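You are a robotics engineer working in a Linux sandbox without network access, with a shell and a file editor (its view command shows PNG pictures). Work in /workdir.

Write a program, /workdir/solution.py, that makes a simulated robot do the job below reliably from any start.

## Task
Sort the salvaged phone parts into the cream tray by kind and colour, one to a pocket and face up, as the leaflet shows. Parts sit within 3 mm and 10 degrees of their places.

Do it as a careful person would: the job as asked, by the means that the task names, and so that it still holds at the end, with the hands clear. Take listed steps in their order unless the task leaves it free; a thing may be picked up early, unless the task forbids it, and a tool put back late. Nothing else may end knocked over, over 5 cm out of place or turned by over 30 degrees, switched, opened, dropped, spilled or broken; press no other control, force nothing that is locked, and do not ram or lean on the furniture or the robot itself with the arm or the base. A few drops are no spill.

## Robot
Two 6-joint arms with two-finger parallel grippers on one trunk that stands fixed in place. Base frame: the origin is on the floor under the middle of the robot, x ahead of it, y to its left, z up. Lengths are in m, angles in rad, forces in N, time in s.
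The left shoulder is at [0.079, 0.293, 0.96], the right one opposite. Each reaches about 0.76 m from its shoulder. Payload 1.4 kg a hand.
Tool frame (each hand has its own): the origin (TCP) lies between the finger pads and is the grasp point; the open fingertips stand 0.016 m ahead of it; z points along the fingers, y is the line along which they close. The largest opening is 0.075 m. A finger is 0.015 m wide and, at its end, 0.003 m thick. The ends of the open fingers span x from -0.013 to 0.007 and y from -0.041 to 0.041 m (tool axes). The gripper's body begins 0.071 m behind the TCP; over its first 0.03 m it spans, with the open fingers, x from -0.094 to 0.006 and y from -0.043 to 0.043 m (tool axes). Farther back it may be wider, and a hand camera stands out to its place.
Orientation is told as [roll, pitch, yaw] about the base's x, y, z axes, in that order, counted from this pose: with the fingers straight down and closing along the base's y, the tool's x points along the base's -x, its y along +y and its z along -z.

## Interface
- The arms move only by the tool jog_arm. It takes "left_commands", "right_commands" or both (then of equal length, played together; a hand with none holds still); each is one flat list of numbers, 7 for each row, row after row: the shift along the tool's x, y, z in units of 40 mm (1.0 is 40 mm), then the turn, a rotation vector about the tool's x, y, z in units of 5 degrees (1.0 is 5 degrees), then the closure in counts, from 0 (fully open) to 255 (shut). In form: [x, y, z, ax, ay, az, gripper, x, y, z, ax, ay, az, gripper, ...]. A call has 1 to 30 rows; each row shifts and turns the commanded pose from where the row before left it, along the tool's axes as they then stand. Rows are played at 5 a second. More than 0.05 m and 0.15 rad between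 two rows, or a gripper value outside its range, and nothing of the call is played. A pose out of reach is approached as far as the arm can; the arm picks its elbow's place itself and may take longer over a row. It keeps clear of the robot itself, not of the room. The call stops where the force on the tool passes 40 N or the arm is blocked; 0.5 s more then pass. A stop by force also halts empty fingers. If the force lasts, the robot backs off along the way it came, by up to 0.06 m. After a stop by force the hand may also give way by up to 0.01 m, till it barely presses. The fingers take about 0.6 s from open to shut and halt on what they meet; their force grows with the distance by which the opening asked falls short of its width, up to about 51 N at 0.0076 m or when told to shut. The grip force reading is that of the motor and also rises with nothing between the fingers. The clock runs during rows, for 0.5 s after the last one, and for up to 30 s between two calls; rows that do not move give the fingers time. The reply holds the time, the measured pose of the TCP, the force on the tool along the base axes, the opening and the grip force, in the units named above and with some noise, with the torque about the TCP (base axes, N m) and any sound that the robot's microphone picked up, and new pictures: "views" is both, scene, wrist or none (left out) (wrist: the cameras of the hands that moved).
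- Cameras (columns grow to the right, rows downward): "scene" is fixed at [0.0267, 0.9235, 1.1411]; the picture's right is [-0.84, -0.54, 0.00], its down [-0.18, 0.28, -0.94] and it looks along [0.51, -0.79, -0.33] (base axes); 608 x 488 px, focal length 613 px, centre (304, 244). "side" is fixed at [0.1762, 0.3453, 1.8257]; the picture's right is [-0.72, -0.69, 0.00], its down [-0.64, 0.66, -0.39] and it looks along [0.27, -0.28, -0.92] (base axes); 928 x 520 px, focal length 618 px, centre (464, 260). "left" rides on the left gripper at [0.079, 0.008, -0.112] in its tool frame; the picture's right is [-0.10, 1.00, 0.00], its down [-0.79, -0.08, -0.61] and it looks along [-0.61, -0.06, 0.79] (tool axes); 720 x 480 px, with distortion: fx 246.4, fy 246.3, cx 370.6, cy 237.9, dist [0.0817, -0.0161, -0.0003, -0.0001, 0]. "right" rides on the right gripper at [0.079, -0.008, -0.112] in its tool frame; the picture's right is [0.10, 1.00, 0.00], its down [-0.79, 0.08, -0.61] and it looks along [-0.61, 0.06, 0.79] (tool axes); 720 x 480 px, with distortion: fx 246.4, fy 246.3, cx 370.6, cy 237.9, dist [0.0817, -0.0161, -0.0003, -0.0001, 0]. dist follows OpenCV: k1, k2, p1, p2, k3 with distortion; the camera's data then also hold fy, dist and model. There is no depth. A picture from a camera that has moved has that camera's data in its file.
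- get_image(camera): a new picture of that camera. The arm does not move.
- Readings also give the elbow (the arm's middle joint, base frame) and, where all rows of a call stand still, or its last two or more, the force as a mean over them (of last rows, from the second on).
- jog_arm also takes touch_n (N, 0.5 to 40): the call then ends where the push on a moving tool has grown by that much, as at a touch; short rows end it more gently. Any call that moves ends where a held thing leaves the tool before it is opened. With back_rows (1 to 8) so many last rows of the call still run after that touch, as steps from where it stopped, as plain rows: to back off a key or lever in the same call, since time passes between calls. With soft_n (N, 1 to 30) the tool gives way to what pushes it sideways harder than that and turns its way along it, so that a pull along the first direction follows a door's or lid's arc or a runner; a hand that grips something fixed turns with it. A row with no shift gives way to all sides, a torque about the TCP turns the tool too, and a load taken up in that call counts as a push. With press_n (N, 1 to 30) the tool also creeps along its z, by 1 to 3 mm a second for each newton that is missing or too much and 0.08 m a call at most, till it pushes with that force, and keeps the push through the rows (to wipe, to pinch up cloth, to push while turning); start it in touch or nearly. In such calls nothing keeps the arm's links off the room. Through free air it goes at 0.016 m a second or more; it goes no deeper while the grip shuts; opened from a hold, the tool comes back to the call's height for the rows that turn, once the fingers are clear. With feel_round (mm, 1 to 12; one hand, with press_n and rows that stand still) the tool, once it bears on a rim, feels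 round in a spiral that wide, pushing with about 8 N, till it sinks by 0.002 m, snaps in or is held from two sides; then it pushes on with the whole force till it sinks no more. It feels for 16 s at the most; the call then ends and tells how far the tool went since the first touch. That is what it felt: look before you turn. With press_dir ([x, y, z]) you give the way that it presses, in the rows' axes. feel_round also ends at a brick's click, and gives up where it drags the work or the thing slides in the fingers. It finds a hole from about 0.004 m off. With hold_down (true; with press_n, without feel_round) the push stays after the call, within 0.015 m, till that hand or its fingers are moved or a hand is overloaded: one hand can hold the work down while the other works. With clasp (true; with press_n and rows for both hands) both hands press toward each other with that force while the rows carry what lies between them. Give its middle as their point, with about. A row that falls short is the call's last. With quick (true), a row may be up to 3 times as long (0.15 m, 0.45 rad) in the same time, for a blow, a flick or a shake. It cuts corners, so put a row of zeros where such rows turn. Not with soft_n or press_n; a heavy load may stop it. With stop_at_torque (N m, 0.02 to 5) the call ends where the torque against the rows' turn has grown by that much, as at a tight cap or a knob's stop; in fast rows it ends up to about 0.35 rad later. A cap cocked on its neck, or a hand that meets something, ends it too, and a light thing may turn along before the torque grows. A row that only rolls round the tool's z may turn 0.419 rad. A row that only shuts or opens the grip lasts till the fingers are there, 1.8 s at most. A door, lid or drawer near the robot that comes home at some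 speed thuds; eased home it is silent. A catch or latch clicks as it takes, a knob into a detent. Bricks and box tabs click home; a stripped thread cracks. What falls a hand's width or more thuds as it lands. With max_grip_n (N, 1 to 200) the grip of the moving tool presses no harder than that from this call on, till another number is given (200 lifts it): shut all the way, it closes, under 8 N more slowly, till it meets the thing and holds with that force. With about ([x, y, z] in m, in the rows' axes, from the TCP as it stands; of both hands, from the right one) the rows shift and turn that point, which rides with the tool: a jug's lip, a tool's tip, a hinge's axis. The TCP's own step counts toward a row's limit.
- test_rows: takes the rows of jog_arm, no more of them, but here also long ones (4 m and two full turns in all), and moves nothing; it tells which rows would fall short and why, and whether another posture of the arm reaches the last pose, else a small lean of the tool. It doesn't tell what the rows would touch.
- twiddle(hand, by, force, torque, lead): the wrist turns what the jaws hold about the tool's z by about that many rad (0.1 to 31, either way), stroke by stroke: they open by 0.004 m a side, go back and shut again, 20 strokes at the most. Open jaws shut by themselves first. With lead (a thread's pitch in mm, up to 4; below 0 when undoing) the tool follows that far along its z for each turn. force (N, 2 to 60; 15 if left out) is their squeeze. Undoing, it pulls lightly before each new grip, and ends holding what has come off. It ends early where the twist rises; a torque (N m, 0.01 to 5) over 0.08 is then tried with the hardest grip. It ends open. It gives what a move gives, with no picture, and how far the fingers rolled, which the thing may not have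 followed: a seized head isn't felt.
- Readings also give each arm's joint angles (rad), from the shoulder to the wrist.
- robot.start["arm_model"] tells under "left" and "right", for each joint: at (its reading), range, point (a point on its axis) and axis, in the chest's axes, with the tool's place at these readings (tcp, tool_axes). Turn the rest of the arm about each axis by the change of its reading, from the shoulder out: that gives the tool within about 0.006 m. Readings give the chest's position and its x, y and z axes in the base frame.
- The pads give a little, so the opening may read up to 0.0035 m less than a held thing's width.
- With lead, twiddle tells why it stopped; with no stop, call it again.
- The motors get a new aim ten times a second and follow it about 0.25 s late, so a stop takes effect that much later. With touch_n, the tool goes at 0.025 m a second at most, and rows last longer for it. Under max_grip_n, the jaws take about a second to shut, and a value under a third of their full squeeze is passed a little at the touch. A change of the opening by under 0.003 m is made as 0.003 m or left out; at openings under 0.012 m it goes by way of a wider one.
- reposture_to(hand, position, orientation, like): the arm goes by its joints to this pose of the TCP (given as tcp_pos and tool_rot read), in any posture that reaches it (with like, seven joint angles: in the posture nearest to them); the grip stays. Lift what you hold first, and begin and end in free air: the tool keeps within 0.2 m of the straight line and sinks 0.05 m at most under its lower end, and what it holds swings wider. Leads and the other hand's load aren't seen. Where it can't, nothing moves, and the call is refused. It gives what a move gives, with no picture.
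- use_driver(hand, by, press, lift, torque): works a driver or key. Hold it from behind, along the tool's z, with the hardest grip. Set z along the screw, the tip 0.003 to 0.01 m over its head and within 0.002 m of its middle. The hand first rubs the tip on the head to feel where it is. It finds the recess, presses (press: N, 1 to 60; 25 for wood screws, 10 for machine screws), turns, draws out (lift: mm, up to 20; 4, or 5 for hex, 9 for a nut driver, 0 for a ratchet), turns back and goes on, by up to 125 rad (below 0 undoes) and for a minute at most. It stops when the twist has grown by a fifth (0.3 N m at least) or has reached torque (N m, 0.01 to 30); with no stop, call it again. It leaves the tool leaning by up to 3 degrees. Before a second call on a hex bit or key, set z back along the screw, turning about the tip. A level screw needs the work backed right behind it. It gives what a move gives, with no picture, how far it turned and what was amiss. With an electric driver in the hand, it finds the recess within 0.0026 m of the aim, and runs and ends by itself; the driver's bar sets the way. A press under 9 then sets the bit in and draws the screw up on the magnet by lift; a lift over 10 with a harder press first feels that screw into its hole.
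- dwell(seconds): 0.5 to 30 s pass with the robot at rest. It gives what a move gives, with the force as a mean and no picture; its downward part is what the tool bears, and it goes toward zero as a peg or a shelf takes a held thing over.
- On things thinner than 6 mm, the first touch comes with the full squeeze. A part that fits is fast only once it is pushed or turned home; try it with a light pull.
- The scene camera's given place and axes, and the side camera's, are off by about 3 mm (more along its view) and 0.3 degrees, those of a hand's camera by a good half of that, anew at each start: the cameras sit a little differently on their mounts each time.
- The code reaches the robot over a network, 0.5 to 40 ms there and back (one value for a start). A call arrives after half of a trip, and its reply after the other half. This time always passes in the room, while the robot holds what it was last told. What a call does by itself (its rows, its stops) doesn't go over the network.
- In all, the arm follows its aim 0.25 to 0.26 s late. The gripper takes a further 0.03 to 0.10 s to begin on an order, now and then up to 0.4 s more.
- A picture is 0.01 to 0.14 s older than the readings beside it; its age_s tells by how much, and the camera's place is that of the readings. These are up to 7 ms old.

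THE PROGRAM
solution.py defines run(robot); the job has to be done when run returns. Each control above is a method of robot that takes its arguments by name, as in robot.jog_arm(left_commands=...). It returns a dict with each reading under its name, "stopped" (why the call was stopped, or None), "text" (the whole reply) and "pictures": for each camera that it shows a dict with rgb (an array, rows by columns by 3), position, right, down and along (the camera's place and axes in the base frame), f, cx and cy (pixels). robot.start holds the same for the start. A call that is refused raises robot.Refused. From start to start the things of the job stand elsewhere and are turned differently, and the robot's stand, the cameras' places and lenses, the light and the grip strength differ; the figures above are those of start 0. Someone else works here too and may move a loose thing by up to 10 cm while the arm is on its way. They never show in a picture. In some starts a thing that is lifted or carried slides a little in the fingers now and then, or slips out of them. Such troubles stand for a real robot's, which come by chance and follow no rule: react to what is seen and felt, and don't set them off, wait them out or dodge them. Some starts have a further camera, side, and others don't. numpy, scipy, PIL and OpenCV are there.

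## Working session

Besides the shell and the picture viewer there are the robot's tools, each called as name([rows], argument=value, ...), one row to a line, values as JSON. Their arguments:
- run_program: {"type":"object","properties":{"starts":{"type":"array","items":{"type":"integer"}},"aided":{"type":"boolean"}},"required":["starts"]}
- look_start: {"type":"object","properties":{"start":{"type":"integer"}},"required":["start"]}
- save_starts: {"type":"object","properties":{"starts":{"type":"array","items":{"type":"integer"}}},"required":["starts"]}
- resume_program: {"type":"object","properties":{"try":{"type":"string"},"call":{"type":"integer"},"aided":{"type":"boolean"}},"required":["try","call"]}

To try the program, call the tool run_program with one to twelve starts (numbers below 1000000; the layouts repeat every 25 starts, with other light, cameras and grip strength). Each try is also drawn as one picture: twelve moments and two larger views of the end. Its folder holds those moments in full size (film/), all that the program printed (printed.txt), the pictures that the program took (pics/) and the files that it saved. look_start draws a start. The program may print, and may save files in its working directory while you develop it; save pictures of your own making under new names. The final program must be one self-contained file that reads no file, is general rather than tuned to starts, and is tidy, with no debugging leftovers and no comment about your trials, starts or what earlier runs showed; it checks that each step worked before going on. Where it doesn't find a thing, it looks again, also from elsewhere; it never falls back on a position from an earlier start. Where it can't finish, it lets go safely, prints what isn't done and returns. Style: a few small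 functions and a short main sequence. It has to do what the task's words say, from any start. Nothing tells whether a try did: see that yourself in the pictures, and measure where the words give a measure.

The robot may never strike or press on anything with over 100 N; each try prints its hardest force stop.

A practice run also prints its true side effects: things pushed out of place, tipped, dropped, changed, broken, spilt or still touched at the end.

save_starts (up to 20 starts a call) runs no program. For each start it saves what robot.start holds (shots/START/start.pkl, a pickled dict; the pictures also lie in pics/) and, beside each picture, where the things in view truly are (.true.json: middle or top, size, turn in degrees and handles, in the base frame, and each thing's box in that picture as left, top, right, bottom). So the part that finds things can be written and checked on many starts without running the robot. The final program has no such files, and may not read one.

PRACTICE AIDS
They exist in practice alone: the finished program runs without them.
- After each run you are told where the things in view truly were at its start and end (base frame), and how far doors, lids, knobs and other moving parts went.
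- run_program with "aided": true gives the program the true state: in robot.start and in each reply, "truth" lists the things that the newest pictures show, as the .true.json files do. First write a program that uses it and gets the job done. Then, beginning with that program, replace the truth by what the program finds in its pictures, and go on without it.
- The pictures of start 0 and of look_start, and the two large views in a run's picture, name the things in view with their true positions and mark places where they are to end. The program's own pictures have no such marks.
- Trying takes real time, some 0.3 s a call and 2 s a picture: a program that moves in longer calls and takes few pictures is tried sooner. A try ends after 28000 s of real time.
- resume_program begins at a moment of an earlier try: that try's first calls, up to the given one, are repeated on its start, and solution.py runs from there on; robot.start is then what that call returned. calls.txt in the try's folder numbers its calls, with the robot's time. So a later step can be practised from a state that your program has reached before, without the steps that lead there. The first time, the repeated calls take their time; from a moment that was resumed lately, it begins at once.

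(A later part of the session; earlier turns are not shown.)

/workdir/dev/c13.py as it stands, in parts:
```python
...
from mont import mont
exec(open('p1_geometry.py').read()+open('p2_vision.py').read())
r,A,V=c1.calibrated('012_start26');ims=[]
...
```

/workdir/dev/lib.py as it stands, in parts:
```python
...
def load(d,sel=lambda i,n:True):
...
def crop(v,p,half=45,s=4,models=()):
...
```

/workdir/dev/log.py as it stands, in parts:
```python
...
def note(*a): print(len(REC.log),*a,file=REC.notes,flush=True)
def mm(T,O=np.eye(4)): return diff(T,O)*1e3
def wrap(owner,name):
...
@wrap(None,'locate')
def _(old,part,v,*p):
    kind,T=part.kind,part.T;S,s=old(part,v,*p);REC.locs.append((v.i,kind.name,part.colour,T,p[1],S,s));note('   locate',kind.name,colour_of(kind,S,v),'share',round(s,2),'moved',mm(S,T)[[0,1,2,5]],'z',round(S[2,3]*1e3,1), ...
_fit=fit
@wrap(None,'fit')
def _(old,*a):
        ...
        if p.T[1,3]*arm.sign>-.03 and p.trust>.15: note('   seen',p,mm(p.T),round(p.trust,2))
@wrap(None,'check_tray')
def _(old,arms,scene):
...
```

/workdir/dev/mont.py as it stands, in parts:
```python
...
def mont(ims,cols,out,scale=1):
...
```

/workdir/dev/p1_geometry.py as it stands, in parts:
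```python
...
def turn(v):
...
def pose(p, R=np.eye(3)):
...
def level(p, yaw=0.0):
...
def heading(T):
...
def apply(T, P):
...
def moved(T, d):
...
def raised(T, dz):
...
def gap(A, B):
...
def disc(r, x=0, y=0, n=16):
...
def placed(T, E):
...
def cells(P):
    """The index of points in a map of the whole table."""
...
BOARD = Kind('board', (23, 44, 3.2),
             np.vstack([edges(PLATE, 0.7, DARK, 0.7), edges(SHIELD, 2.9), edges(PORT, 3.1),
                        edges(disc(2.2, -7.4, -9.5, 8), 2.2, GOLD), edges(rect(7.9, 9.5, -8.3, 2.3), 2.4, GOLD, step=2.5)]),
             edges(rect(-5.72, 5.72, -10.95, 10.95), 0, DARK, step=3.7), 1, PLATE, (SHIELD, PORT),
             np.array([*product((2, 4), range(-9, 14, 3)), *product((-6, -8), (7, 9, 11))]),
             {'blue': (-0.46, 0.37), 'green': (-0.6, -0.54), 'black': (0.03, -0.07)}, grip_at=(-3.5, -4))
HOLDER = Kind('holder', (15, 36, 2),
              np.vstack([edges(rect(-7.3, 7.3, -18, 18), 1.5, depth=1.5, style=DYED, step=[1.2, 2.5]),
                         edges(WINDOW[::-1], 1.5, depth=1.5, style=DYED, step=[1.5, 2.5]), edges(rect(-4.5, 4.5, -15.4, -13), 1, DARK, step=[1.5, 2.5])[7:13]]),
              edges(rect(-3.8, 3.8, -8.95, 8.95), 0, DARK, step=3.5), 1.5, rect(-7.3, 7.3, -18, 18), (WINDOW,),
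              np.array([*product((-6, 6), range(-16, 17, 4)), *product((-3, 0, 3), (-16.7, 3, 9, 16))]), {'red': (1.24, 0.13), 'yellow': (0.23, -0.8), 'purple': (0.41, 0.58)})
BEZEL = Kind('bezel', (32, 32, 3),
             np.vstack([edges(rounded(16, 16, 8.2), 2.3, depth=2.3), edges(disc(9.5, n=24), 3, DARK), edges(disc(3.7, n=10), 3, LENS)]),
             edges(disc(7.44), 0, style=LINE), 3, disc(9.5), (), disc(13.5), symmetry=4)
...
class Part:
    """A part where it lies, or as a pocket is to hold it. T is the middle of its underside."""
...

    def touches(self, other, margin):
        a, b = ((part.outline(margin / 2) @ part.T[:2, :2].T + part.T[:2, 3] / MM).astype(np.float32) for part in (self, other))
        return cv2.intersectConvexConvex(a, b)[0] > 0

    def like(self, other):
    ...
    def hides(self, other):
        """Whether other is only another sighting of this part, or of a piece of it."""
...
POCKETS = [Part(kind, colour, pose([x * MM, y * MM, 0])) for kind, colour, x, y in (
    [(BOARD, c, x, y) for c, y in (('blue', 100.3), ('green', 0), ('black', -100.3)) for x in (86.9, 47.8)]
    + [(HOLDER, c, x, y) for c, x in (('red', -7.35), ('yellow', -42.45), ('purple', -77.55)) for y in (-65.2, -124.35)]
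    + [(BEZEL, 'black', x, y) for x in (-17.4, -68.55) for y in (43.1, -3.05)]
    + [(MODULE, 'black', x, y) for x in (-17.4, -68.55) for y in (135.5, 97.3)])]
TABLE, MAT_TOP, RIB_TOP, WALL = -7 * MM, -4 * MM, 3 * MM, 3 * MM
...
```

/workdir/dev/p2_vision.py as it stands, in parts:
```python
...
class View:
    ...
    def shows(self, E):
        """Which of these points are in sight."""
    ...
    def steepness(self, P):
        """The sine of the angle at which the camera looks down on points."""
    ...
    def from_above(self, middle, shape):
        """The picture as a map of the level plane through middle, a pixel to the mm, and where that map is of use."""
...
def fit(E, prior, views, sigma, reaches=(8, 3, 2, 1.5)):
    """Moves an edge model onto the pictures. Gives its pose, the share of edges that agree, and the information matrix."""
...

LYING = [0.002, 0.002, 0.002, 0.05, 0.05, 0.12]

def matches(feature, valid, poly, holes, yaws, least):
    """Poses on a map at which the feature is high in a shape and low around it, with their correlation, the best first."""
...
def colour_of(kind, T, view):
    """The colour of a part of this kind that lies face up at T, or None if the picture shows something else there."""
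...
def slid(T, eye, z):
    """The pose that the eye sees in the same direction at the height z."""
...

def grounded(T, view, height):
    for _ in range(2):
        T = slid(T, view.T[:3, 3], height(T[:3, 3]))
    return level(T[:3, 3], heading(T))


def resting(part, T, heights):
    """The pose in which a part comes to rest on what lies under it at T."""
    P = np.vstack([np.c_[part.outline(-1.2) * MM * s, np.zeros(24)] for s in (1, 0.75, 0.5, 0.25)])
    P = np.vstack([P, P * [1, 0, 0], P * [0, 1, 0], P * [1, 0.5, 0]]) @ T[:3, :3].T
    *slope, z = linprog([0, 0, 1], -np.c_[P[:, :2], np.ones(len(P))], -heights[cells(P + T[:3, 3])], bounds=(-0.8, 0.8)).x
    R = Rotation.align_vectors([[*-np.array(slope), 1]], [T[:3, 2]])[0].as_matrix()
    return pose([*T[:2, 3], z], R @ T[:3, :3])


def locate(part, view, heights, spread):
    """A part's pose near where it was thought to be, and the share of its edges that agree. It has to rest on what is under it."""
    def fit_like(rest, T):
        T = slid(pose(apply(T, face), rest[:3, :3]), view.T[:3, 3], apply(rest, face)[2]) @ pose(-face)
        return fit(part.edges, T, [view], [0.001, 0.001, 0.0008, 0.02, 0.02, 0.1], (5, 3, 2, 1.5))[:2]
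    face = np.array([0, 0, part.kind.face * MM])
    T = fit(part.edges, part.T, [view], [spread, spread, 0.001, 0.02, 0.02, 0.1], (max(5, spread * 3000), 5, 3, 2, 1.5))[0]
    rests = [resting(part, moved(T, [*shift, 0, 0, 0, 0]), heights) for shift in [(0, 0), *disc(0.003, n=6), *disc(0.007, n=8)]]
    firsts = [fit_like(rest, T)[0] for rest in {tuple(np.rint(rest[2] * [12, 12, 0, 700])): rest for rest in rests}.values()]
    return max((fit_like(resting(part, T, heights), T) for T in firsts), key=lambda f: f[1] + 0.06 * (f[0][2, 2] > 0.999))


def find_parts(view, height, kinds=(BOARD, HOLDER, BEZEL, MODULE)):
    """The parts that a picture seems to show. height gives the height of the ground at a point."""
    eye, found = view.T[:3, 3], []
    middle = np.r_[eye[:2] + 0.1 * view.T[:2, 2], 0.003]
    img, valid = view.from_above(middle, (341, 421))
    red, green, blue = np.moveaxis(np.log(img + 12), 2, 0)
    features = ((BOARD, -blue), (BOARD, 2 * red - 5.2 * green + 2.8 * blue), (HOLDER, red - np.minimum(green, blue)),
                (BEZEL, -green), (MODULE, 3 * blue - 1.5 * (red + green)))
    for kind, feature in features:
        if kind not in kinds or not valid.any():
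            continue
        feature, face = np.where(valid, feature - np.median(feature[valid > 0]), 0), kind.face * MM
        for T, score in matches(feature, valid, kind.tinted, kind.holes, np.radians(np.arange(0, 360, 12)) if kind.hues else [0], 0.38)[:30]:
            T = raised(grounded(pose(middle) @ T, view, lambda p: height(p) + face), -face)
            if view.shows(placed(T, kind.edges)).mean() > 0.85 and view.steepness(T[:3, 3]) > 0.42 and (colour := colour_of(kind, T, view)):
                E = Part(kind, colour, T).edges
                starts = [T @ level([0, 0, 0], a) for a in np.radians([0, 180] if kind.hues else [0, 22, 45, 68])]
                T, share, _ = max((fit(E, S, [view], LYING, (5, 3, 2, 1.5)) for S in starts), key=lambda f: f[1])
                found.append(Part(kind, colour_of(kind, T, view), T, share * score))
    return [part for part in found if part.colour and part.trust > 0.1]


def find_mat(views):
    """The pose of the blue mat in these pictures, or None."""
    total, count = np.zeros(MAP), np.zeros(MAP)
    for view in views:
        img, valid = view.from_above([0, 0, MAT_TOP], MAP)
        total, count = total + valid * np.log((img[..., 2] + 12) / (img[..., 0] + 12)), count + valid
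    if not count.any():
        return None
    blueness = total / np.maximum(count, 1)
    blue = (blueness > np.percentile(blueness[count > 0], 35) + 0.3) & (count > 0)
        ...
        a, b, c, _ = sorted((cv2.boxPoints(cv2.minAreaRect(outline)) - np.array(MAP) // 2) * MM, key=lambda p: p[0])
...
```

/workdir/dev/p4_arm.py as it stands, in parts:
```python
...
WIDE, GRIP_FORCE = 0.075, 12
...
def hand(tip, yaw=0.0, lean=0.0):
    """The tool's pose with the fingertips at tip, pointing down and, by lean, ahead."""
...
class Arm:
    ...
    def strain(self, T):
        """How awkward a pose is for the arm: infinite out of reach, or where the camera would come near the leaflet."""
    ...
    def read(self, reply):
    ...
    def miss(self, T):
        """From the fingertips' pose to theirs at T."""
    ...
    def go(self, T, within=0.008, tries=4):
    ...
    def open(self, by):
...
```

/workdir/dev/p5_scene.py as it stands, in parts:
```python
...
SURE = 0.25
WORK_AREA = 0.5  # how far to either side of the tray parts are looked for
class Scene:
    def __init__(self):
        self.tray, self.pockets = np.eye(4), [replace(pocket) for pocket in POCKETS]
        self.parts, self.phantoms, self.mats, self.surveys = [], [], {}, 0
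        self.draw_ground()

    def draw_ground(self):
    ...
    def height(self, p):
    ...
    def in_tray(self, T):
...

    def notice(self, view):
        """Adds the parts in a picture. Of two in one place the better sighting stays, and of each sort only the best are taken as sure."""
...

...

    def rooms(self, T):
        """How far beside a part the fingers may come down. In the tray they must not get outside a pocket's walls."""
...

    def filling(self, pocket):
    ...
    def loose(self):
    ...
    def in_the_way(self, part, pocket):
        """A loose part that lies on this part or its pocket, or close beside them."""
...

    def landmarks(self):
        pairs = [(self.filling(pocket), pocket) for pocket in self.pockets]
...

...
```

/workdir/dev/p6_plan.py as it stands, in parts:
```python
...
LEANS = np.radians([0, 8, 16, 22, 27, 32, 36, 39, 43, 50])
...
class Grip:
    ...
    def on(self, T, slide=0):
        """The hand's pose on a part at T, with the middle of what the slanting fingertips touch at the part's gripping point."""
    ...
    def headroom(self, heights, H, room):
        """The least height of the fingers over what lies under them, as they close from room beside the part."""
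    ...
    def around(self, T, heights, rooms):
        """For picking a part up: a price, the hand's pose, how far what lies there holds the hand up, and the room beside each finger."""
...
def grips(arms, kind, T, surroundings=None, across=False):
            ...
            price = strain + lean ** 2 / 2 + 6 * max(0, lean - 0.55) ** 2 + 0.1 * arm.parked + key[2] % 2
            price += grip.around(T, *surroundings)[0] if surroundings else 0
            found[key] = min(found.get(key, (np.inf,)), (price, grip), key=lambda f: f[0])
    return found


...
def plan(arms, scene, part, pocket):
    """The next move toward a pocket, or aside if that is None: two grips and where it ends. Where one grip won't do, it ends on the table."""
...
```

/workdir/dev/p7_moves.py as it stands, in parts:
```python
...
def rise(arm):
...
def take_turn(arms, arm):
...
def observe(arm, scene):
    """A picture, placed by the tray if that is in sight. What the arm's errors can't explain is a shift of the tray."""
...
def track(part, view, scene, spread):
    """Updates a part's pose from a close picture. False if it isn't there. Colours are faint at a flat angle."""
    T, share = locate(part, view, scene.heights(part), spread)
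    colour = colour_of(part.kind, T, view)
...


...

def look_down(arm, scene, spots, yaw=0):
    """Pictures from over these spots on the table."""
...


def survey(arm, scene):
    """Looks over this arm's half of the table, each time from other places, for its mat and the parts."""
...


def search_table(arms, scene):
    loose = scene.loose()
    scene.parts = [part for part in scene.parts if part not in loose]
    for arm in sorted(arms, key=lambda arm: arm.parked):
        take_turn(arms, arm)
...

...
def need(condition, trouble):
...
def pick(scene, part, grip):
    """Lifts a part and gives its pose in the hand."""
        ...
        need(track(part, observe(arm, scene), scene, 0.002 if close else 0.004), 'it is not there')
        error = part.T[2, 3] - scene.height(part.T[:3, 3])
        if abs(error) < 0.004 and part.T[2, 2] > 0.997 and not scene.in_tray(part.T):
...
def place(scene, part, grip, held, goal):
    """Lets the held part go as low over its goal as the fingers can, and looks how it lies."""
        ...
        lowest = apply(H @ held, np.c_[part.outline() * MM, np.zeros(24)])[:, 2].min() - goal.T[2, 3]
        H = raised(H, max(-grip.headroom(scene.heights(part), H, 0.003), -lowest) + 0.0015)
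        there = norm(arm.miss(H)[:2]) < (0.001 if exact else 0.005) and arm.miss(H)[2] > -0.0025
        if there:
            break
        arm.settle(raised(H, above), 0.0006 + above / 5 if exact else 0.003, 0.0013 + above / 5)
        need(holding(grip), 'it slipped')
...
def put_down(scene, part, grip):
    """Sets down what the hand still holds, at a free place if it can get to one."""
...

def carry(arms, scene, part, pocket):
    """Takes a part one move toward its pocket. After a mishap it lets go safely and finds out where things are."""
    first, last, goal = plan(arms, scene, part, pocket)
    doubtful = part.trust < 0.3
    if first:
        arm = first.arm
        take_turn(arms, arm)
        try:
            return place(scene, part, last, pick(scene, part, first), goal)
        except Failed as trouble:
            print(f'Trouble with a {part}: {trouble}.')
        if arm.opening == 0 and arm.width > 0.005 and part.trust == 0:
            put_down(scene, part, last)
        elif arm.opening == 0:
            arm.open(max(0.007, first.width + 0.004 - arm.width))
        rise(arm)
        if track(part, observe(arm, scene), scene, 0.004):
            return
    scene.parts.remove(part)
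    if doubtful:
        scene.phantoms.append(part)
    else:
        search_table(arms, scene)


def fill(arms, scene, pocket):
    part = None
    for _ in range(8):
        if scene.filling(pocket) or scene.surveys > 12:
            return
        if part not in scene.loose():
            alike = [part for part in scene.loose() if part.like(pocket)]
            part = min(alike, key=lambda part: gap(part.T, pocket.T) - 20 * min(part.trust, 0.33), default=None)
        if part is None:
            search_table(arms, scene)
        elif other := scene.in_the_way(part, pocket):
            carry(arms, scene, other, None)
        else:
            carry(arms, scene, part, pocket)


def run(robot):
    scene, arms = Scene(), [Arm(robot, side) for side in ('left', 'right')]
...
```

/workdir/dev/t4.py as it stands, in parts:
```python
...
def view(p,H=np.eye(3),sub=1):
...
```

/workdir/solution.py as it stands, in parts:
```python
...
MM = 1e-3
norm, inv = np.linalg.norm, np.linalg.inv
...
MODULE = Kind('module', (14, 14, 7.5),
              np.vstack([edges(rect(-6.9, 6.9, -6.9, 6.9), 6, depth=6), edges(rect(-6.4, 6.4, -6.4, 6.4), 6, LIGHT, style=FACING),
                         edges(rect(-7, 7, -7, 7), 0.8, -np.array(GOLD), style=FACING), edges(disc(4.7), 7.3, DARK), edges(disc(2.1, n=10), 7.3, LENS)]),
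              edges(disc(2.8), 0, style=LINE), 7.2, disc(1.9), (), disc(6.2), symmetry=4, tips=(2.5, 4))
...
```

View /workdir/dev/m1.png

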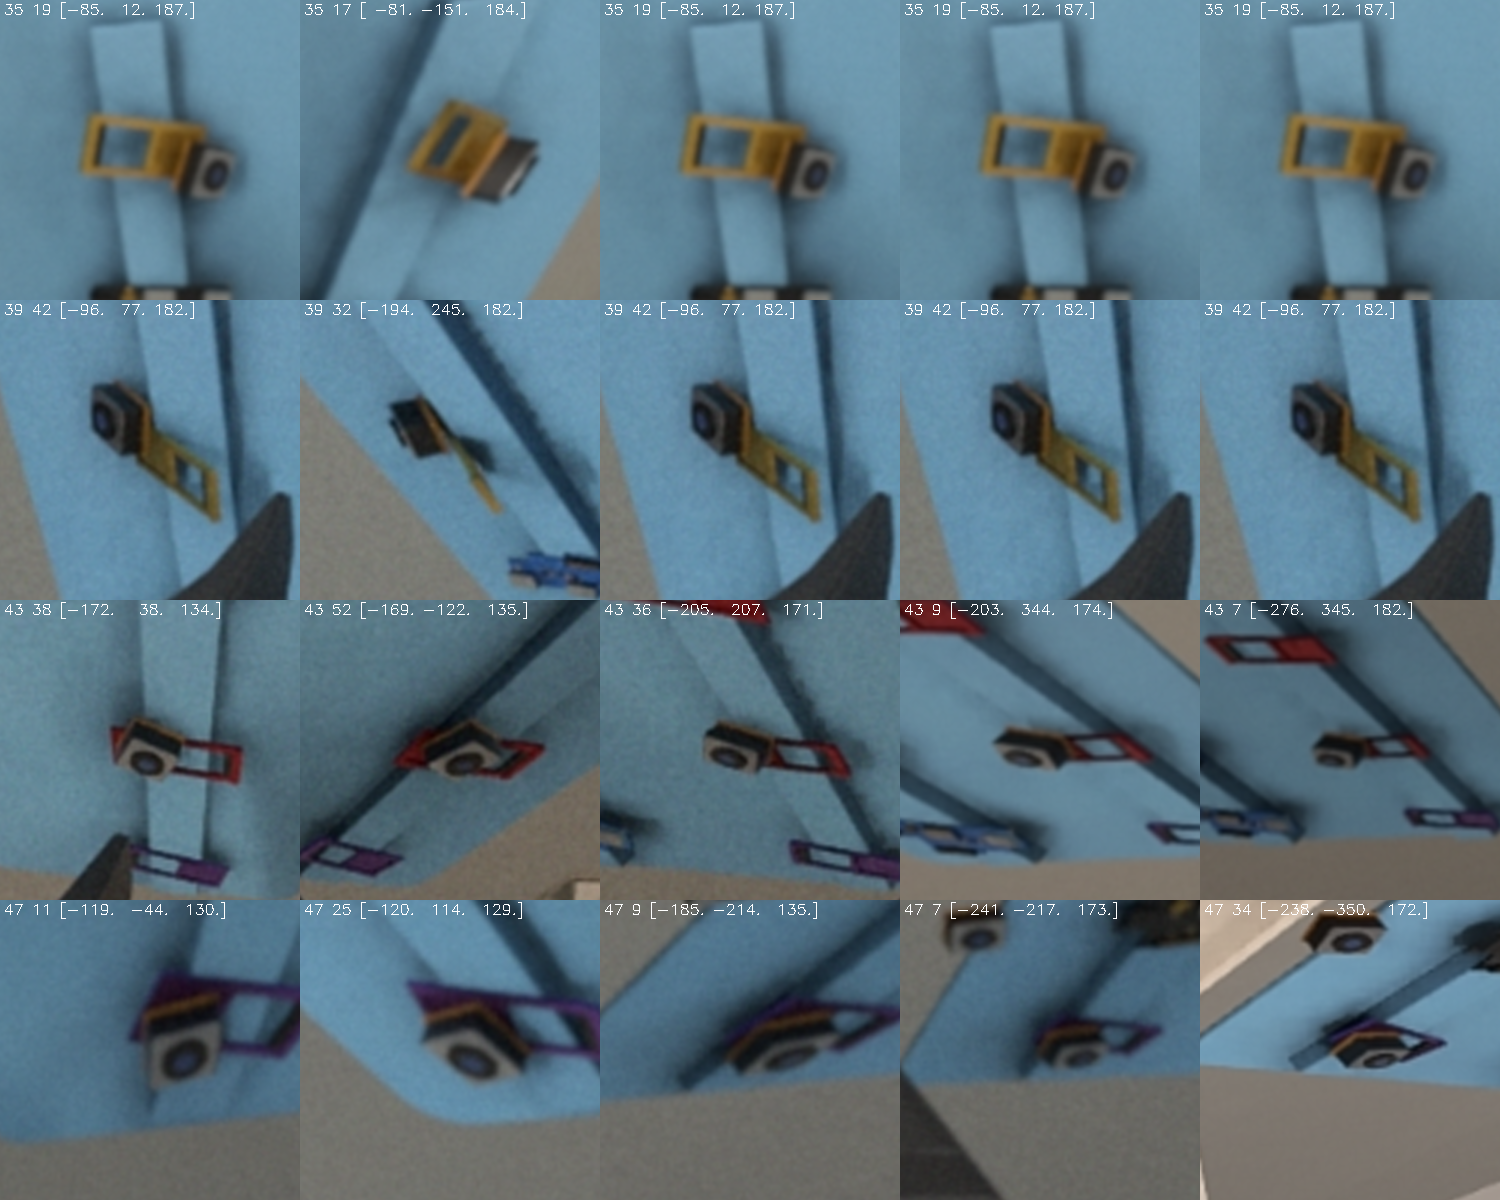

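```bash
cd /workdir/dev; python - <<'E'
def sub(f,a,b,n=1):
    s=open(f).read(); assert s.count(a)>=1,(f,a); open(f,'w').write(s.replace(a,b) if n==0 else s.replace(a,b,n))
f='p2_vision.py'
s=open(f).read()
a=s.index("def locate(");b=s.index("def find_parts(")
s=s[:a]+'''def refit(part, T, like, view, sigma):
    """Fits a part from the height and tilt of the pose like, with its face where the picture shows that of T."""
    face = np.array([0, 0, part.kind.face * MM])
    T = slid(pose(apply(T, face), like[:3, :3]), view.T[:3, 3], apply(like, face)[2]) @ pose(-face)
    return fit(part.edges, T, [view], sigma, (5, 3, 2, 1.5))[:2]


def tumbled(part, T, view):
    """The best fit for a part that may lie aslant on something unknown."""
    tilts = [(0, 0), *disc(0.35, n=6), *disc(0.7, n=10)]
    likes = [pose([0, 0, z], turn([*tilt, 0]) @ turn([0, 0, heading(T) + yaw]))
             for z, tilt, yaw in product((-0.002, 0.004), tilts, (0, 0.8) if part.kind is MODULE else (0,))]
    best = max((refit(part, T, like, view, [0.002] * 3 + [0.1, 0.1, 0.25]) for like in likes), key=lambda f: f[1])[0]
    return max((refit(part, best, raised(best, dz), view, LYING) for dz in (-0.003, 0, 0.003)), key=lambda f: f[1])


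def locate(part, view, heights, spread):
    """A part's pose near where it was thought to be, and the share of its edges that agree. As a rule it rests on what is under it."""
    T = fit(part.edges, part.T, [view], [spread, spread, 0.001, 0.02, 0.02, 0.1], (max(5, spread * 3000), 5, 3, 2, 1.5))[0]
    rests = [resting(part, moved(T, [*shift, 0, 0, 0, 0]), heights) for shift in [(0, 0), *disc(0.003, n=6), *disc(0.007, n=8)]]
    firsts = [refit(part, T, rest, view, RESTING)[0] for rest in {tuple(np.rint(rest[2] * [12, 12, 0, 700])): rest for rest in rests}.values()]
    best = max((refit(part, T, resting(part, T, heights), view, RESTING) for T in firsts), key=lambda f: f[1] + 0.06 * (f[0][2, 2] > 0.999))
    return best


'''+s[b:]
s=s.replace("LYING = [0.002, 0.002, 0.002, 0.05, 0.05, 0.12]","LYING, RESTING = [0.002, 0.002, 0.002, 0.05, 0.05, 0.12], [0.001, 0.001, 0.0008, 0.02, 0.02, 0.1]")
open(f,'w').write(s)
E
cat > k9.py <<'E'
from lib import *
ims=[]
def cands(view,height):
    kind=MODULE;eye=view.T[:3,3];middle=np.r_[eye[:2]+.1*view.T[:2,2],.003]
    img,valid=view.from_above(middle,(341,421));red,green,blue=np.moveaxis(np.log(img+12),2,0);feature=3*blue-1.5*(red+green)
    feature,face=np.where(valid,feature-np.median(feature[valid>0]),0),kind.face*MM
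    for T,score in matches(feature,valid,kind.tinted,kind.holes,[0],.38)[:30]:
        yield raised(grounded(pose(middle)@T,view,lambda p:height(p)+face),-face),score
for s in (35,39,43,45,47):
    V=[v for v in load('015_start%d'%s) if v.T[2,3]<.25];sc=Scene();sc.mats=pickle.load(open(f'det{s}.pkl','rb'))[0];sc.draw_ground()
    for v in V:
        for T,score in cands(v,sc.height):
            if sc.in_tray(T) or v.steepness(T[:3,3])<.42 or v.shows(placed(T,MODULE.edges)).mean()<.85 or T[0,3]>.2 or abs(T[1,3])>.48: continue
            p=Part(MODULE,'black',T);c0=colour_of(MODULE,T,v)
            if score<.5 and not c0: continue
            T,share,_=max((fit(p.edges,T@level([0,0,0],a),[v],LYING,(5,3,2,1.5)) for a in np.radians([0,22,45,68])),key=lambda f:f[1])
            if share<.3: continue
            t=time.time();U,sh=tumbled(p,T,v)
            if sh>.5: print(s,v.i,round(score,2),c0,'flat',round(share,2),T[:3,3]*1e3,'free',round(sh,2),U[:3,3]*1e3,tilt(U),colour_of(MODULE,U,v),'dist',round(norm(v.T[:3,3]-T[:3,3]),2),round(time.time()-t,1),'***'*int(sh>share+.1))
E
python k9.py | sed 's/  */ /g'
```

```text
35 5 0.86 black flat 0.94 [-186.6 79.7 -7.4] free 0.95 [-186.5 79.7 -7.4] 1.3 black dist 0.2 0.6 
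35 17 0.8 black flat 0.69 [-186.9 78.6 -7.4] free 0.68 [-187.1 79.1 -6.4] 3.9 black dist 0.24 0.5 
35 23 0.85 black flat 0.83 [ 6.3 419.1 -6.6] free 0.85 [ 6.4 419.3 -6.8] 5.2 black dist 0.2 0.6 
35 32 0.86 black flat 0.79 [-186.8 79. -6.4] free 0.78 [-187.2 76.1 -3. ] 1.3 black dist 0.27 0.5 
35 38 0.69 black flat 0.62 [ 145.8 -385.9 -7.3] free 0.74 [ 142.6 -384.6 -5.4] 13.0 black dist 0.25 0.5 ***
35 40 0.55 black flat 0.69 [ 148. -387.9 -7.4] free 0.77 [ 145. -387.8 -5.8] 13.9 None dist 0.3 0.5 
35 40 0.4 black flat 0.65 [ 138.1 -382. 0.5] free 0.78 [ 145.2 -387.6 -5.9] 12.2 black dist 0.29 0.7 ***
35 52 0.56 black flat 0.69 [ 148.4 -385.4 -7.4] free 0.75 [ 144.5 -386.6 -4.8] 9.4 None dist 0.22 0.8 
39 5 0.85 black flat 0.92 [-211.1 110.7 -5.8] free 0.93 [-211.2 110.3 -4.8] 0.5 black dist 0.21 0.7 
39 13 0.46 black flat 0.69 [ 44.3 417.8 -5.7] free 0.71 [ 44.8 419. -6.7] 2.7 black dist 0.29 0.6 
39 17 0.76 black flat 0.86 [-126.5 312.9 -3.4] free 0.86 [-126.3 313.3 -3.9] 2.7 black dist 0.24 0.8 
39 17 0.76 black flat 0.68 [-211. 111.2 -6.7] free 0.69 [-211. 112.1 -5.3] 2.6 black dist 0.22 0.6 
39 19 0.77 black flat 0.86 [-126.7 312.9 -2.9] free 0.87 [-128.6 313.8 0.8] 1.2 black dist 0.22 0.7 
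39 21 0.79 black flat 0.65 [-126.8 311.9 -5.4] free 0.67 [-127.2 311.5 -6.6] 4.8 black dist 0.2 0.8 
39 23 0.8 black flat 0.87 [ 44.6 417. -6.8] free 0.87 [ 44.3 416.8 -6.2] 1.3 black dist 0.21 0.7 
39 25 0.49 black flat 0.33 [160.5 256.4 -5.2] free 0.51 [155.8 259.2 -1.9] 16.4 None dist 0.25 0.7 ***
39 42 0.41 black flat 0.32 [ -30.1 -356.6 -4.3] free 0.64 [ -27.1 -354.6 -6.7] 38.2 black dist 0.23 0.8 ***
39 48 0.79 black flat 0.51 [ -30.6 -353.2 -4.1] free 0.79 [ -29.7 -349.4 -1.8] 38.7 black dist 0.22 0.8 ***
39 50 0.84 black flat 0.49 [ -31.2 -353.8 -2.6] free 0.78 [ -30.4 -348.5 -4.7] 37.8 black dist 0.19 0.8 ***
43 9 0.81 black flat 0.81 [ 80.5 197.8 -7. ] free 0.8 [ 79.5 196.7 -5.7] 1.3 black dist 0.28 0.7 
43 11 0.85 black flat 0.85 [ 80.3 196.7 -6.7] free 0.85 [ 80.1 196.8 -6.3] 1.9 black dist 0.18 0.6 
43 13 0.78 black flat 0.77 [ 80.8 197.2 -7.6] free 0.77 [ 80.2 197.3 -6.5] 2.8 black dist 0.23 0.6 
43 15 0.75 black flat 0.7 [ 80.7 197.3 -7.2] free 0.68 [ 79.6 197.4 -5.8] 3.1 black dist 0.28 0.6 
43 17 0.75 black flat 0.82 [-114. 325.7 -4.5] free 0.82 [-113.2 326.5 -5.8] 2.3 black dist 0.25 0.5 
43 19 0.8 black flat 0.89 [-127.4 433.9 -7.4] free 0.89 [-127.4 433.9 -7.4] 2.6 black dist 0.23 0.9 
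43 19 0.79 black flat 0.8 [-114. 324.9 -4.4] free 0.83 [-112.6 324.1 -6.4] 5.7 black dist 0.22 0.6 
43 21 0.83 black flat 0.64 [-114.8 324.8 -4.6] free 0.76 [-115.4 325.1 -3.8] 3.3 black dist 0.2 0.7 ***
43 23 0.76 black flat 0.72 [ 80.3 196.7 -7.2] free 0.71 [ 79. 198.5 -5.4] 0.4 black dist 0.29 0.5 
43 25 0.79 black flat 0.72 [ 80.7 197.3 -6.5] free 0.73 [ 80.1 198.1 -5.8] 2.1 black dist 0.25 0.5 
43 38 0.58 black flat 0.76 [ 163.1 -307.4 -3.4] free 0.8 [ 160.5 -307. -1.1] 5.6 black dist 0.23 0.8 
43 40 0.42 black flat 0.75 [ 153.3 -305.1 2.9] free 0.78 [ 162.7 -306.7 -4.7] 3.5 black dist 0.27 0.5 
43 40 0.39 black flat 0.7 [ 147.5 -304.1 7.4] free 0.76 [ 162.7 -306.7 -4.5] 4.3 black dist 0.26 0.4 
43 52 0.5 black flat 0.61 [ 154.5 -301.4 3. ] free 0.62 [ 160.1 -296.9 -1.3] 5.4 black dist 0.25 0.8 
45 11 0.73 black flat 0.54 [ 95.2 265.9 -1.8] free 0.66 [ 91.1 263.7 3.4] 1.4 black dist 0.19 0.6 ***
45 11 0.62 black flat 0.69 [181.4 257.4 -7.4] free 0.69 [176.9 256. -4.3] 2.9 black dist 0.25 0.4 
45 13 0.58 None flat 0.73 [181.3 257.9 -7.1] free 0.7 [178.5 257. -5. ] 3.5 black dist 0.31 0.4 
45 17 0.62 black flat 0.7 [-101.4 391.2 -4. ] free 0.7 [-100.8 392.2 -4.9] 1.7 black dist 0.29 0.5 
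45 19 0.74 black flat 0.87 [-101.4 390.8 -4.1] free 0.88 [-100.7 390.8 -5. ] 3.2 black dist 0.23 0.5 
45 21 0.85 black flat 0.86 [-102.1 390.9 -3.5] free 0.89 [-101.2 392.8 -6.4] 12.3 black dist 0.2 0.4 
45 23 0.59 black flat 0.77 [ 91.6 261. 2.9] free 0.79 [ 93.6 259.8 1.1] 5.1 black dist 0.25 0.6 
45 25 0.71 black flat 0.71 [ 92.1 260.3 3. ] free 0.73 [ 92.6 259.7 2.5] 3.9 black dist 0.21 0.4 
45 25 0.69 black flat 0.76 [183.6 256.6 -7.5] free 0.73 [181.1 258.5 -5.6] 4.8 black dist 0.27 0.4 
45 42 0.82 black flat 0.71 [ -30.5 -454.2 -7.5] free 0.72 [ -30. -454.6 -7.7] 6.4 black dist 0.28 0.5 
45 46 0.61 black flat 0.6 [ -30.5 -453.3 -7.5] free 0.59 [ -32.2 -453. -6.1] 2.5 black dist 0.27 0.6 
45 48 0.8 black flat 0.73 [ -31.2 -453. -7.9] free 0.71 [ -31.5 -452.8 -6.9] 1.3 black dist 0.21 0.6 
47 5 0.82 black flat 0.81 [-152.9 26.3 -8.1] free 0.8 [-153.1 26.4 -7.4] 1.5 black dist 0.21 0.7 
47 9 0.66 black flat 0.57 [ 53.7 213.4 -6.8] free 0.69 [ 53.7 214. -6.6] 13.9 black dist 0.27 0.6 ***
47 11 0.72 black flat 0.51 [107.5 259.1 2.4] free 0.62 [112. 260.7 -1.6] 9.2 black dist 0.19 0.8 ***
47 13 0.78 black flat 0.57 [ 54.1 210.9 -7.8] free 0.68 [ 53.2 212.4 -6. ] 16.7 black dist 0.21 0.8 ***
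47 15 0.56 black flat 0.5 [ 53.5 209.9 -7.1] free 0.52 [ 53.1 212.6 -5.9] 19.0 black dist 0.26 0.7 
47 17 0.79 black flat 0.65 [-153.1 26. -7.1] free 0.66 [-153.1 27.3 -5.5] 6.7 black dist 0.28 0.8 
47 23 0.74 black flat 0.6 [ 53.5 208.3 -7.9] free 0.61 [ 52. 211.7 -5.1] 10.8 black dist 0.26 0.8 
47 23 0.51 black flat 0.48 [113.3 251.9 -4.2] free 0.52 [114.9 251.2 -5.3] 6.1 black dist 0.27 0.7 
47 25 0.78 black flat 0.46 [ 52.9 209.2 -7. ] free 0.57 [ 51.3 214.1 -3.1] 9.4 black dist 0.22 0.8 ***
47 25 0.66 black flat 0.57 [113.3 250. -3.6] free 0.61 [111.4 252. -1. ] 8.8 black dist 0.22 0.7 
47 32 0.82 black flat 0.81 [-154.8 28.9 -5.9] free 0.84 [-156.2 26.1 -1.7] 0.8 black dist 0.24 0.7 
47 36 0.41 black flat 0.44 [ 103.5 -227.6 0.9] free 0.77 [ 110.9 -233.4 -4.5] 1.2 black dist 0.27 0.5 ***
47 36 0.4 black flat 0.77 [ 110.7 -233.3 -4.4] free 0.77 [ 111.1 -233.5 -4.7] 1.3 black dist 0.28 0.6 
47 38 0.75 black flat 0.77 [ 109.2 -231.9 -3.7] free 0.77 [ 110.2 -231.7 -4.7] 0.2 black dist 0.19 0.5 
47 40 0.53 black flat 0.84 [ 110.5 -232.5 -4.4] free 0.83 [ 111.8 -232.3 -5.5] 1.5 black dist 0.25 0.6 
47 42 0.54 None flat 0.33 [ 108.9 -226.4 -2.9] free 0.76 [ 111.6 -232.3 -5.3] 0.9 black dist 0.3 0.6 ***
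47 52 0.7 black flat 0.68 [ 111. -232.7 -4.2] free 0.69 [ 112. -231.4 -5. ] 2.4 black dist 0.27 0.7 
```

```bash
cd /workdir/dev; cat > k10.py <<'E'
exec(open('k9.py').read().split('for s in (35')[0].replace(',.38)',',.2)').replace('[:30]','[:300]'))
s=35
V=[v for v in load('015_start%d'%s) if v.T[2,3]<.25];sc=Scene();sc.mats=pickle.load(open(f'det{s}.pkl','rb'))[0];sc.draw_ground()
p0=np.array([-132,374,0])*MM
for v in V:
    if not v.shows(p0[None])[0] or norm(v.T[:3,3]-p0)>.3: continue
    print(v.i,(v.T[:3,3]-p0)*1e3);ims.append(crop(v,p0,40,4))
    for k,(T,score) in enumerate(cands(v,sc.height)):
        if norm(T[:2,3]-p0[:2])>.02: continue
        p=Part(MODULE,'black',T);c0=colour_of(MODULE,T,v)
        T,share,_=max((fit(p.edges,T@level([0,0,0],a),[v],LYING,(5,3,2,1.5)) for a in np.radians([0,22,45,68])),key=lambda f:f[1])
        U,sh=tumbled(p,T,v)
        print('  ',k,round(score,2),c0,'flat',round(share,2),T[:3,3]*1e3,'free',round(sh,2),U[:3,3]*1e3,tilt(U),colour_of(MODULE,U,v))
        if sh>.5: ims.append(crop(v,p0,40,4,[(p.edges,U,(0,255,0))]))
mont(ims,4,'m1.png')
E
rm -f m1.png; python k10.py | sed 's/  */ /g'
```

```text
17 [ -89.1 -168.6 189.3]
 33 0.26 None flat 0.14 [-132.6 354.7 2.2] free 0.27 [-132.9 365.1 -6.1] 41.5 None
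 35 0.26 None flat 0.15 [-142.2 372.6 -2.2] free 0.36 [-135. 366.6 4.4] 43.4 None
 69 0.23 None flat 0.15 [-123.3 389.8 -5.4] free 0.21 [-126.9 385.9 -0.4] 22.0 None
 89 0.22 None flat 0.16 [-123.9 370. -4.3] free 0.32 [-132.9 359.4 2. ] 41.7 None
 90 0.2 None flat 0.26 [-129.8 379.7 -3.1] free 0.51 [-129. 378. -7.4] 33.8 None
19 [-92.7 -5.5 191.7]
 9 0.31 black flat 0.31 [-129.8 374.3 -3.5] free 0.61 [-128.1 369. -6.9] 36.0 black
 32 0.27 None flat 0.19 [-131.8 359.6 2.4] free 0.35 [-136.9 361.7 -3.5] 33.0 None
 40 0.25 None flat 0.13 [-141.8 373.4 -4.1] free 0.18 [-141.9 373. 0.7] 20.2 None
21 [ 10. -6.1 188.4]
 1 0.61 black flat 0.38 [-133. 372.7 -3.9] free 0.59 [-133.9 367.8 -0.2] 38.8 black
 41 0.27 None flat 0.13 [-129.3 355. 3. ] free 0.21 [-130.9 359.9 1. ] 38.0 None
```

View /workdir/dev/m1.png

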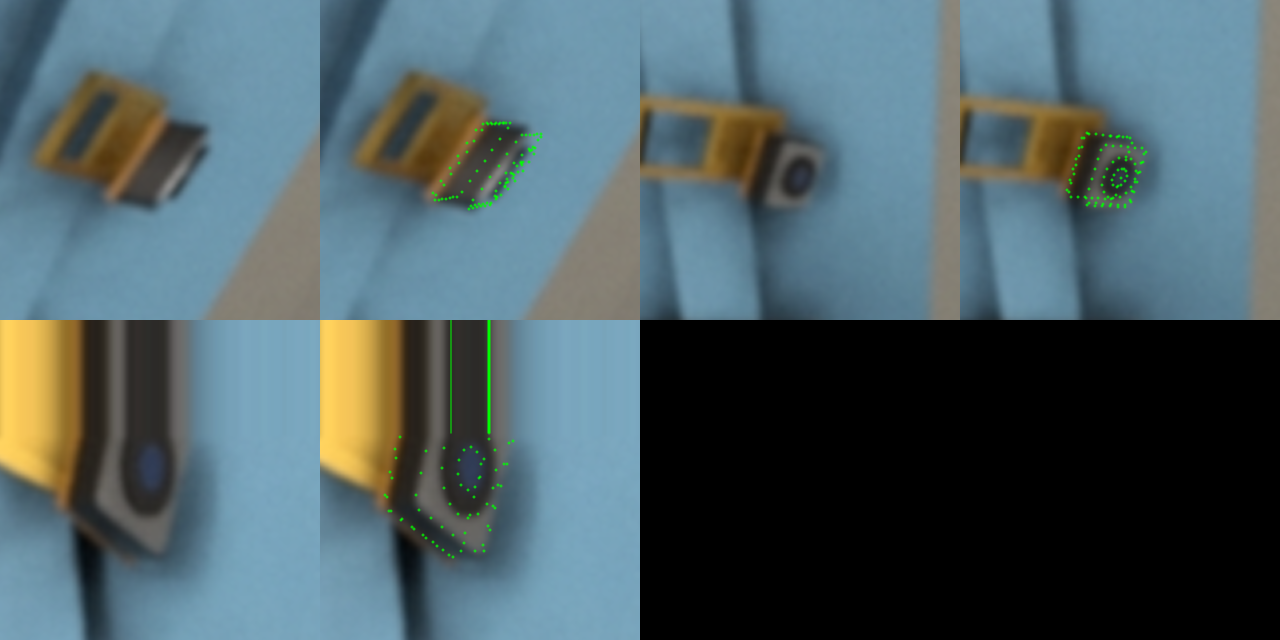

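```bash
cd /workdir/dev; python - <<'E'
def sub(f,a,b,n=1):
    s=open(f).read(); assert s.count(a)>=1,(f,a); open(f,'w').write(s.replace(a,b) if n==0 else s.replace(a,b,n))
def between(f,a,b,new):
    s=open(f).read();i=s.index(a);j=s.index(b,i) if b else len(s);open(f,'w').write(s[:i]+new+s[j:])
f='p2_vision.py'
between(f,"def resting(","def refit(",'''def resting(part, T, ground):
    """The pose in which a part at T comes to rest on the ground."""
    P = part.layer(0, -1.2, 2.5) @ T[:3, :3].T
    *slope, z = linprog([0, 0, 1], -np.c_[P[:, :2], np.ones(len(P))], -ground[cells(P + T[:3, 3])], bounds=(-0.8, 0.8)).x
    R = Rotation.align_vectors([[*-np.array(slope), 1]], [T[:3, 2]])[0].as_matrix()
    return pose([*T[:2, 3], z], R @ T[:3, :3])


''')
between(f,"def locate(","def find_parts(",'''def locate(part, view, ground, spread, enough):
    """A part's pose near part.T and the share of its edges that agree. It rests on the ground, unless not enough of them agree with that."""
    T = fit(part.edges, part.T, [view], [spread, spread, 0.001, 0.02, 0.02, 0.1], (max(5, spread * 3000), 5, 3, 2, 1.5))[0]
    rests = [resting(part, moved(T, [*shift, 0, 0, 0, 0]), ground) for shift in [(0, 0), *disc(0.003, n=6), *disc(0.007, n=8)]]
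    firsts = [refit(part, T, rest, view, RESTING)[0] for rest in {tuple(np.rint(rest[2] * [12, 12, 0, 700])): rest for rest in rests}.values()]
    best = max((refit(part, S, resting(part, S, ground), view, RESTING) for S in firsts), key=lambda f: f[1] + 0.06 * (f[0][2, 2] > 0.999))
    free = tumbled(part, T, view) if best[1] < enough else best
    return free if free[1] > max(best[1] + 0.12, 0.56) else best


''')
between(f,"def find_parts(","def find_mat(",'''def find_parts(view, ground):
    """The parts that a picture seems to show, each with how well its shape matched."""
    eye, found = view.T[:3, 3], []
    middle = np.r_[eye[:2] + 0.1 * view.T[:2, 2], 0.003]
    img, valid = view.from_above(middle, (341, 421))
    red, green, blue = np.moveaxis(np.log(img + 12), 2, 0)
    features = ((BOARD, -blue, 0.38), (BOARD, 2 * red - 5.2 * green + 2.8 * blue, 0.38), (HOLDER, red - np.minimum(green, blue), 0.35),
                (BEZEL, -green, 0.38), (MODULE, 3 * blue - 1.5 * (red + green), 0.29))
    for kind, feature, least in features if valid.any() else ():
        feature = np.where(valid, feature - np.median(feature[valid > 0]), 0)
        for T, score in matches(feature, valid, kind.tinted, kind.holes, np.radians(np.arange(0, 360, 12)) if kind.hues else [0], least)[:30]:
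            T = pose(middle) @ T
            for _ in range(2):
                T = slid(T, eye, ground[cells(T[:3, 3])] + kind.face * MM)
            T = raised(T, -kind.face * MM)
            if view.shows(placed(T, kind.edges)).mean() > 0.85 and view.steepness(T[:3, 3]) > 0.42 and (colour := colour_of(kind, T, view)):
                starts = [T @ level([0, 0, 0], a) for a in np.radians([0, 180] if kind.hues else [0, 22, 45, 68])]
                T, share, _ = max((fit(Part(kind, colour, S).edges, S, [view], LYING, (5, 3, 2, 1.5)) for S in starts), key=lambda f: f[1])
                found += [(Part(kind, colour, T, share * score), score)] * (share > 0.27)
    return sorted(found, key=lambda f: -f[0].trust)


''')
between(f,"def grounded(","def resting(","")
f='p1_geometry.py'
sub(f,"    def touches(",'''    def layer(self, z, margin=0, step=0.7):
        """A grid of points over the part, z mm above its underside."""
        x, y = (np.linspace(-half, half, int(2 * half / step) + 2) for half in np.array(self.kind.size[:2]) / 2 + margin)
        return np.stack(np.meshgrid(x, y, z), -1).reshape(-1, 3) * MM

    def touches(''')
f='p5_scene.py'
sub(f,"self.parts, self.phantoms, self.mats, self.surveys = [], [], {}, 0","self.parts, self.examined, self.mats, self.surveys = [], [], {}, 0")
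between(f,"    def notice(","    def rooms(",'''    def locate(self, part, view, spread):
        return locate(part, view, self.ground, spread, 0.5 if self.in_tray(part.T) else 0.7 if part.kind is MODULE else 0.55)

    def notice(self, view):
        """Adds the parts in a picture. Of two in one place the better sighting stays, and of each sort only the best are taken as sure."""
        for part, score in find_parts(view, self.ground):
            if abs(part.T[1, 3]) < WORK_AREA and not any(other.hides(part) and other.trust > part.trust for other in self.parts):
                part.T, share = self.locate(part, view, 0.001)
                part.colour, part.trust = colour_of(part.kind, part.T, view), share * max(score, share)
                if part.colour and part.trust > (SURE if any(gap(part.T, T) < 0.03 for T in self.examined) else 0.15):
                    self.parts.append(part)
        for part in sorted(self.forget(lambda part: True), key=lambda part: -part.trust):
            if not any(other.hides(part) for other in self.parts):
                if sum(map(part.like, self.parts)) >= sum(map(part.like, POCKETS)):
                    part.trust = min(part.trust, SURE)
                self.parts.append(part)

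    def forget(self, which):
        gone = list(filter(which, self.loose()))
        self.parts = [part for part in self.parts if part not in gone]
        return gone

    def heights(self, without):
        """The ground with the other parts on it."""
        heights = self.ground.copy()
        for part in self.parts:
            if part is not without and part.trust > SURE:
                top = apply(part.T, part.layer(part.kind.size[2]))
                np.maximum.at(heights, cells(top), top[:, 2].astype(np.float32))
        return heights

''')
sub(f,"    def landmarks(",'''    def cover(self):
        """A module on or beside a rib, where it might lie on another part."""
        modules = [part for part in self.loose() if part.kind is MODULE and part.trust > SURE and not self.in_tray(part.T)
                   and np.isclose(self.height(apply(part.T, part.layer(0, 12))), RIB_TOP).any()]
        return max(modules, key=lambda part: part.T[2, 3], default=None)

    def landmarks(''')
f='p6_plan.py'
sub(f,"            price += grip.around(T, *surroundings)[0] if surroundings else 0\n",
"            price += grip.around(T, *surroundings)[0] + 20 * (grip.on(T)[:3, 1] @ T[:3, 2]) ** 2 if surroundings else 0\n")
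f='p7_moves.py'
sub(f,"locate(part, view, scene.heights(part), spread)","scene.locate(part, view, spread)")
between(f,"def look_down(","def survey(",'''def look_down(arm, scene, spots, yaw=0, height=0.06):
    """Pictures from over these spots on the table."""
    views = []
    for x, y in spots:
        H = min((hand([x, y, height], yaw, lean) for lean in LEANS), key=lambda H: arm.strain(H) + H[0, 2])
        if arm.strain(H) < np.inf and rise(arm):
            arm.opening = WIDE
            views += [observe(arm, scene)] if arm.go(H, 0.012) else []
    return views


def examine(arms, scene, T):
    """Looks closely at a place from three sides, and learns anew what lies there."""
    arm = arms[int(T[1, 3] < -0.04)]
    take_turn(arms, arm)
    views = [view for yaw in (0, 0.7, -0.7) for view in look_down(arm, scene, [T[:2, 3]], yaw, 0.04)]
    scene.forget(lambda part: gap(part.T, T) < 0.03)
    scene.examined.append(T)
    for view in views:
        scene.notice(view)


''')
sub(f,"""    loose = scene.loose()
    scene.parts = [part for part in scene.parts if part not in loose]
""","""    scene.forget(lambda part: True)
""")
sub(f,"""        error = part.T[2, 3] -""","""        need(part in scene.loose(), 'it is in its pocket after all')
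        error = part.T[2, 3] -""")
sub(f,"""        H = raised(H, max(-grip.headroom(scene.heights(part), H, 0.003), -lowest) + 0.0015)
        there = norm(arm.miss(H)[:2]) < (0.001 if exact else 0.005) and arm.miss(H)[2] > -0.0025
""","""        H = raised(H, max(0.002 - grip.headroom(scene.heights(part), H, 0.004), 0.0015 - lowest))
        there = norm(arm.miss(H)[:2]) < (0.001 if exact else 0.005) and -0.0025 < arm.miss(H)[2] < (0.0012 if exact else 0.003)
""")
sub(f,"0.0006 + above / 5 if exact else 0.003, 0.0013 + above / 5)","0.0006 + above / 5 if exact else 0.003, 0.0011 + above / 5)")
between(f,"def carry(","def run(",'''def carry(arms, scene, part, pocket):
    """Takes a part one move toward its pocket, or aside. After a mishap it lets go safely and finds out where things are."""
    first, last, goal = plan(arms, scene, part, pocket if part.T[2, 2] > 0.95 else None)
    origin = part.T
    try:
        need(first, 'no grip reaches it')
        take_turn(arms, first.arm)
        place(scene, part, last, pick(scene, part, first), goal)
    except Failed as trouble:
        print(f'Trouble with a {part}: {trouble}.')
        if first and first.arm.opening == 0:
            put_down(scene, part, last) if part.trust == 0 and first.arm.width > 0.005 else first.arm.open(0.007)
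        find_again(arms, scene, part)
    if not pocket:
        examine(arms, scene, origin)


def find_again(arms, scene, part):
    """Looks for a part where it was last, and failing that on the whole table."""
    if part in scene.loose():
        scene.parts.remove(part)
        known = list(scene.parts)
        examine(arms, scene, part.T)
        if not any(other.like(part) and other.trust > SURE and (other not in known and not any(map(other.hides, known)))
                   for other in scene.parts):
            search_table(arms, scene)


def fill(arms, scene, pocket):
    part = None
    for _ in range(10):
        if scene.filling(pocket) or scene.surveys > 8:
            return
        if part not in scene.loose():
            alike = [part for part in scene.loose() if part.like(pocket)]
            part = min(alike, key=lambda part: gap(part.T, pocket.T) - 20 * min(part.trust, 0.33), default=None)
        if part and part.trust <= SURE:
            examine(arms, scene, part.T)
        elif other := scene.in_the_way(part, pocket) if part else pocket.kind is not MODULE and scene.cover():
            carry(arms, scene, other, None)
        elif part:
            carry(arms, scene, part, pocket)
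        else:
            search_table(arms, scene)


''')
f='log.py'
sub(f,"def _(old,part,v,*p):\n    kind,T=part.kind,part.T;S,s=old(part,v,*p);","def _(old,part,v,*p):\n    kind,T=part.kind,part.T;S,s=old(part,v,*p)\n    if sys._getframe(3).f_code.co_name=='notice': return S,s\n    ")
sub(f,"@wrap(None,'check_tray')","""@wrap(None,'examine')
def _(old,arms,scene,T):
    note('EXAMINE',mm(T)[:3]);old(arms,scene,T)
    for p in scene.parts:
        if gap(p.T,T)<.04 or gap(p.T,T)<.12 and p.trust>SURE and p in scene.loose(): note('   there',p,mm(p.T),round(p.trust,2),p not in scene.loose())
@wrap(None,'check_tray')""")
E
cat > k7.py <<'E'
from lib import *
for s in map(int,sys.argv[1:]):
    V=load('015_start%d'%s);sc=Scene();sc.mats=pickle.load(open(f'det{s}.pkl','rb'))[0];sc.draw_ground();t=time.time()
    V=[v for v in V if v.T[2,3]<.25]
    for v in V: sc.notice(v)
    print(s,round(time.time()-t),len(sc.parts),'cover',sc.cover() and sc.cover().T[:3,3]*1e3)
    for k,n in((BOARD,6),(HOLDER,6),(BEZEL,4),(MODULE,4)):
        C=sorted([p for p in sc.parts if p.kind is k],key=lambda p:-p.trust)
        print('  ',k.name,len(C),' '.join(('| ' if j==n else '')+'%s(%d,%d,%.0f t%d)%d'%(p.colour[:3] if n==6 else '',*p.T[:3,3]*1e3,tilt(p.T),p.trust*100) for j,p in list(enumerate(C))[n-2-2*(k is MODULE):n+3]))
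E
(python k7.py 29 35 39 > o1.txt &  python k7.py 43 45 47 > o2.txt; wait); cat o1.txt o2.txt
```

```text
Traceback (most recent call last):
  File "/workdir/dev/k7.py", line 5, in <module>
    for v in V: sc.notice(v)
                ~~~~~~~~~^^^
  File "<string>", line 724, in notice
  File "<string>", line 408, in find_parts
TypeError: can't multiply sequence by non-int of type 'numpy.bool'
Traceback (most recent call last):
  File "/workdir/dev/k7.py", line 5, in <module>
    for v in V: sc.notice(v)
                ~~~~~~~~~^^^
  File "<string>", line 724, in notice
  File "<string>", line 408, in find_parts
TypeError: can't multiply sequence by non-int of type 'numpy.bool'
```

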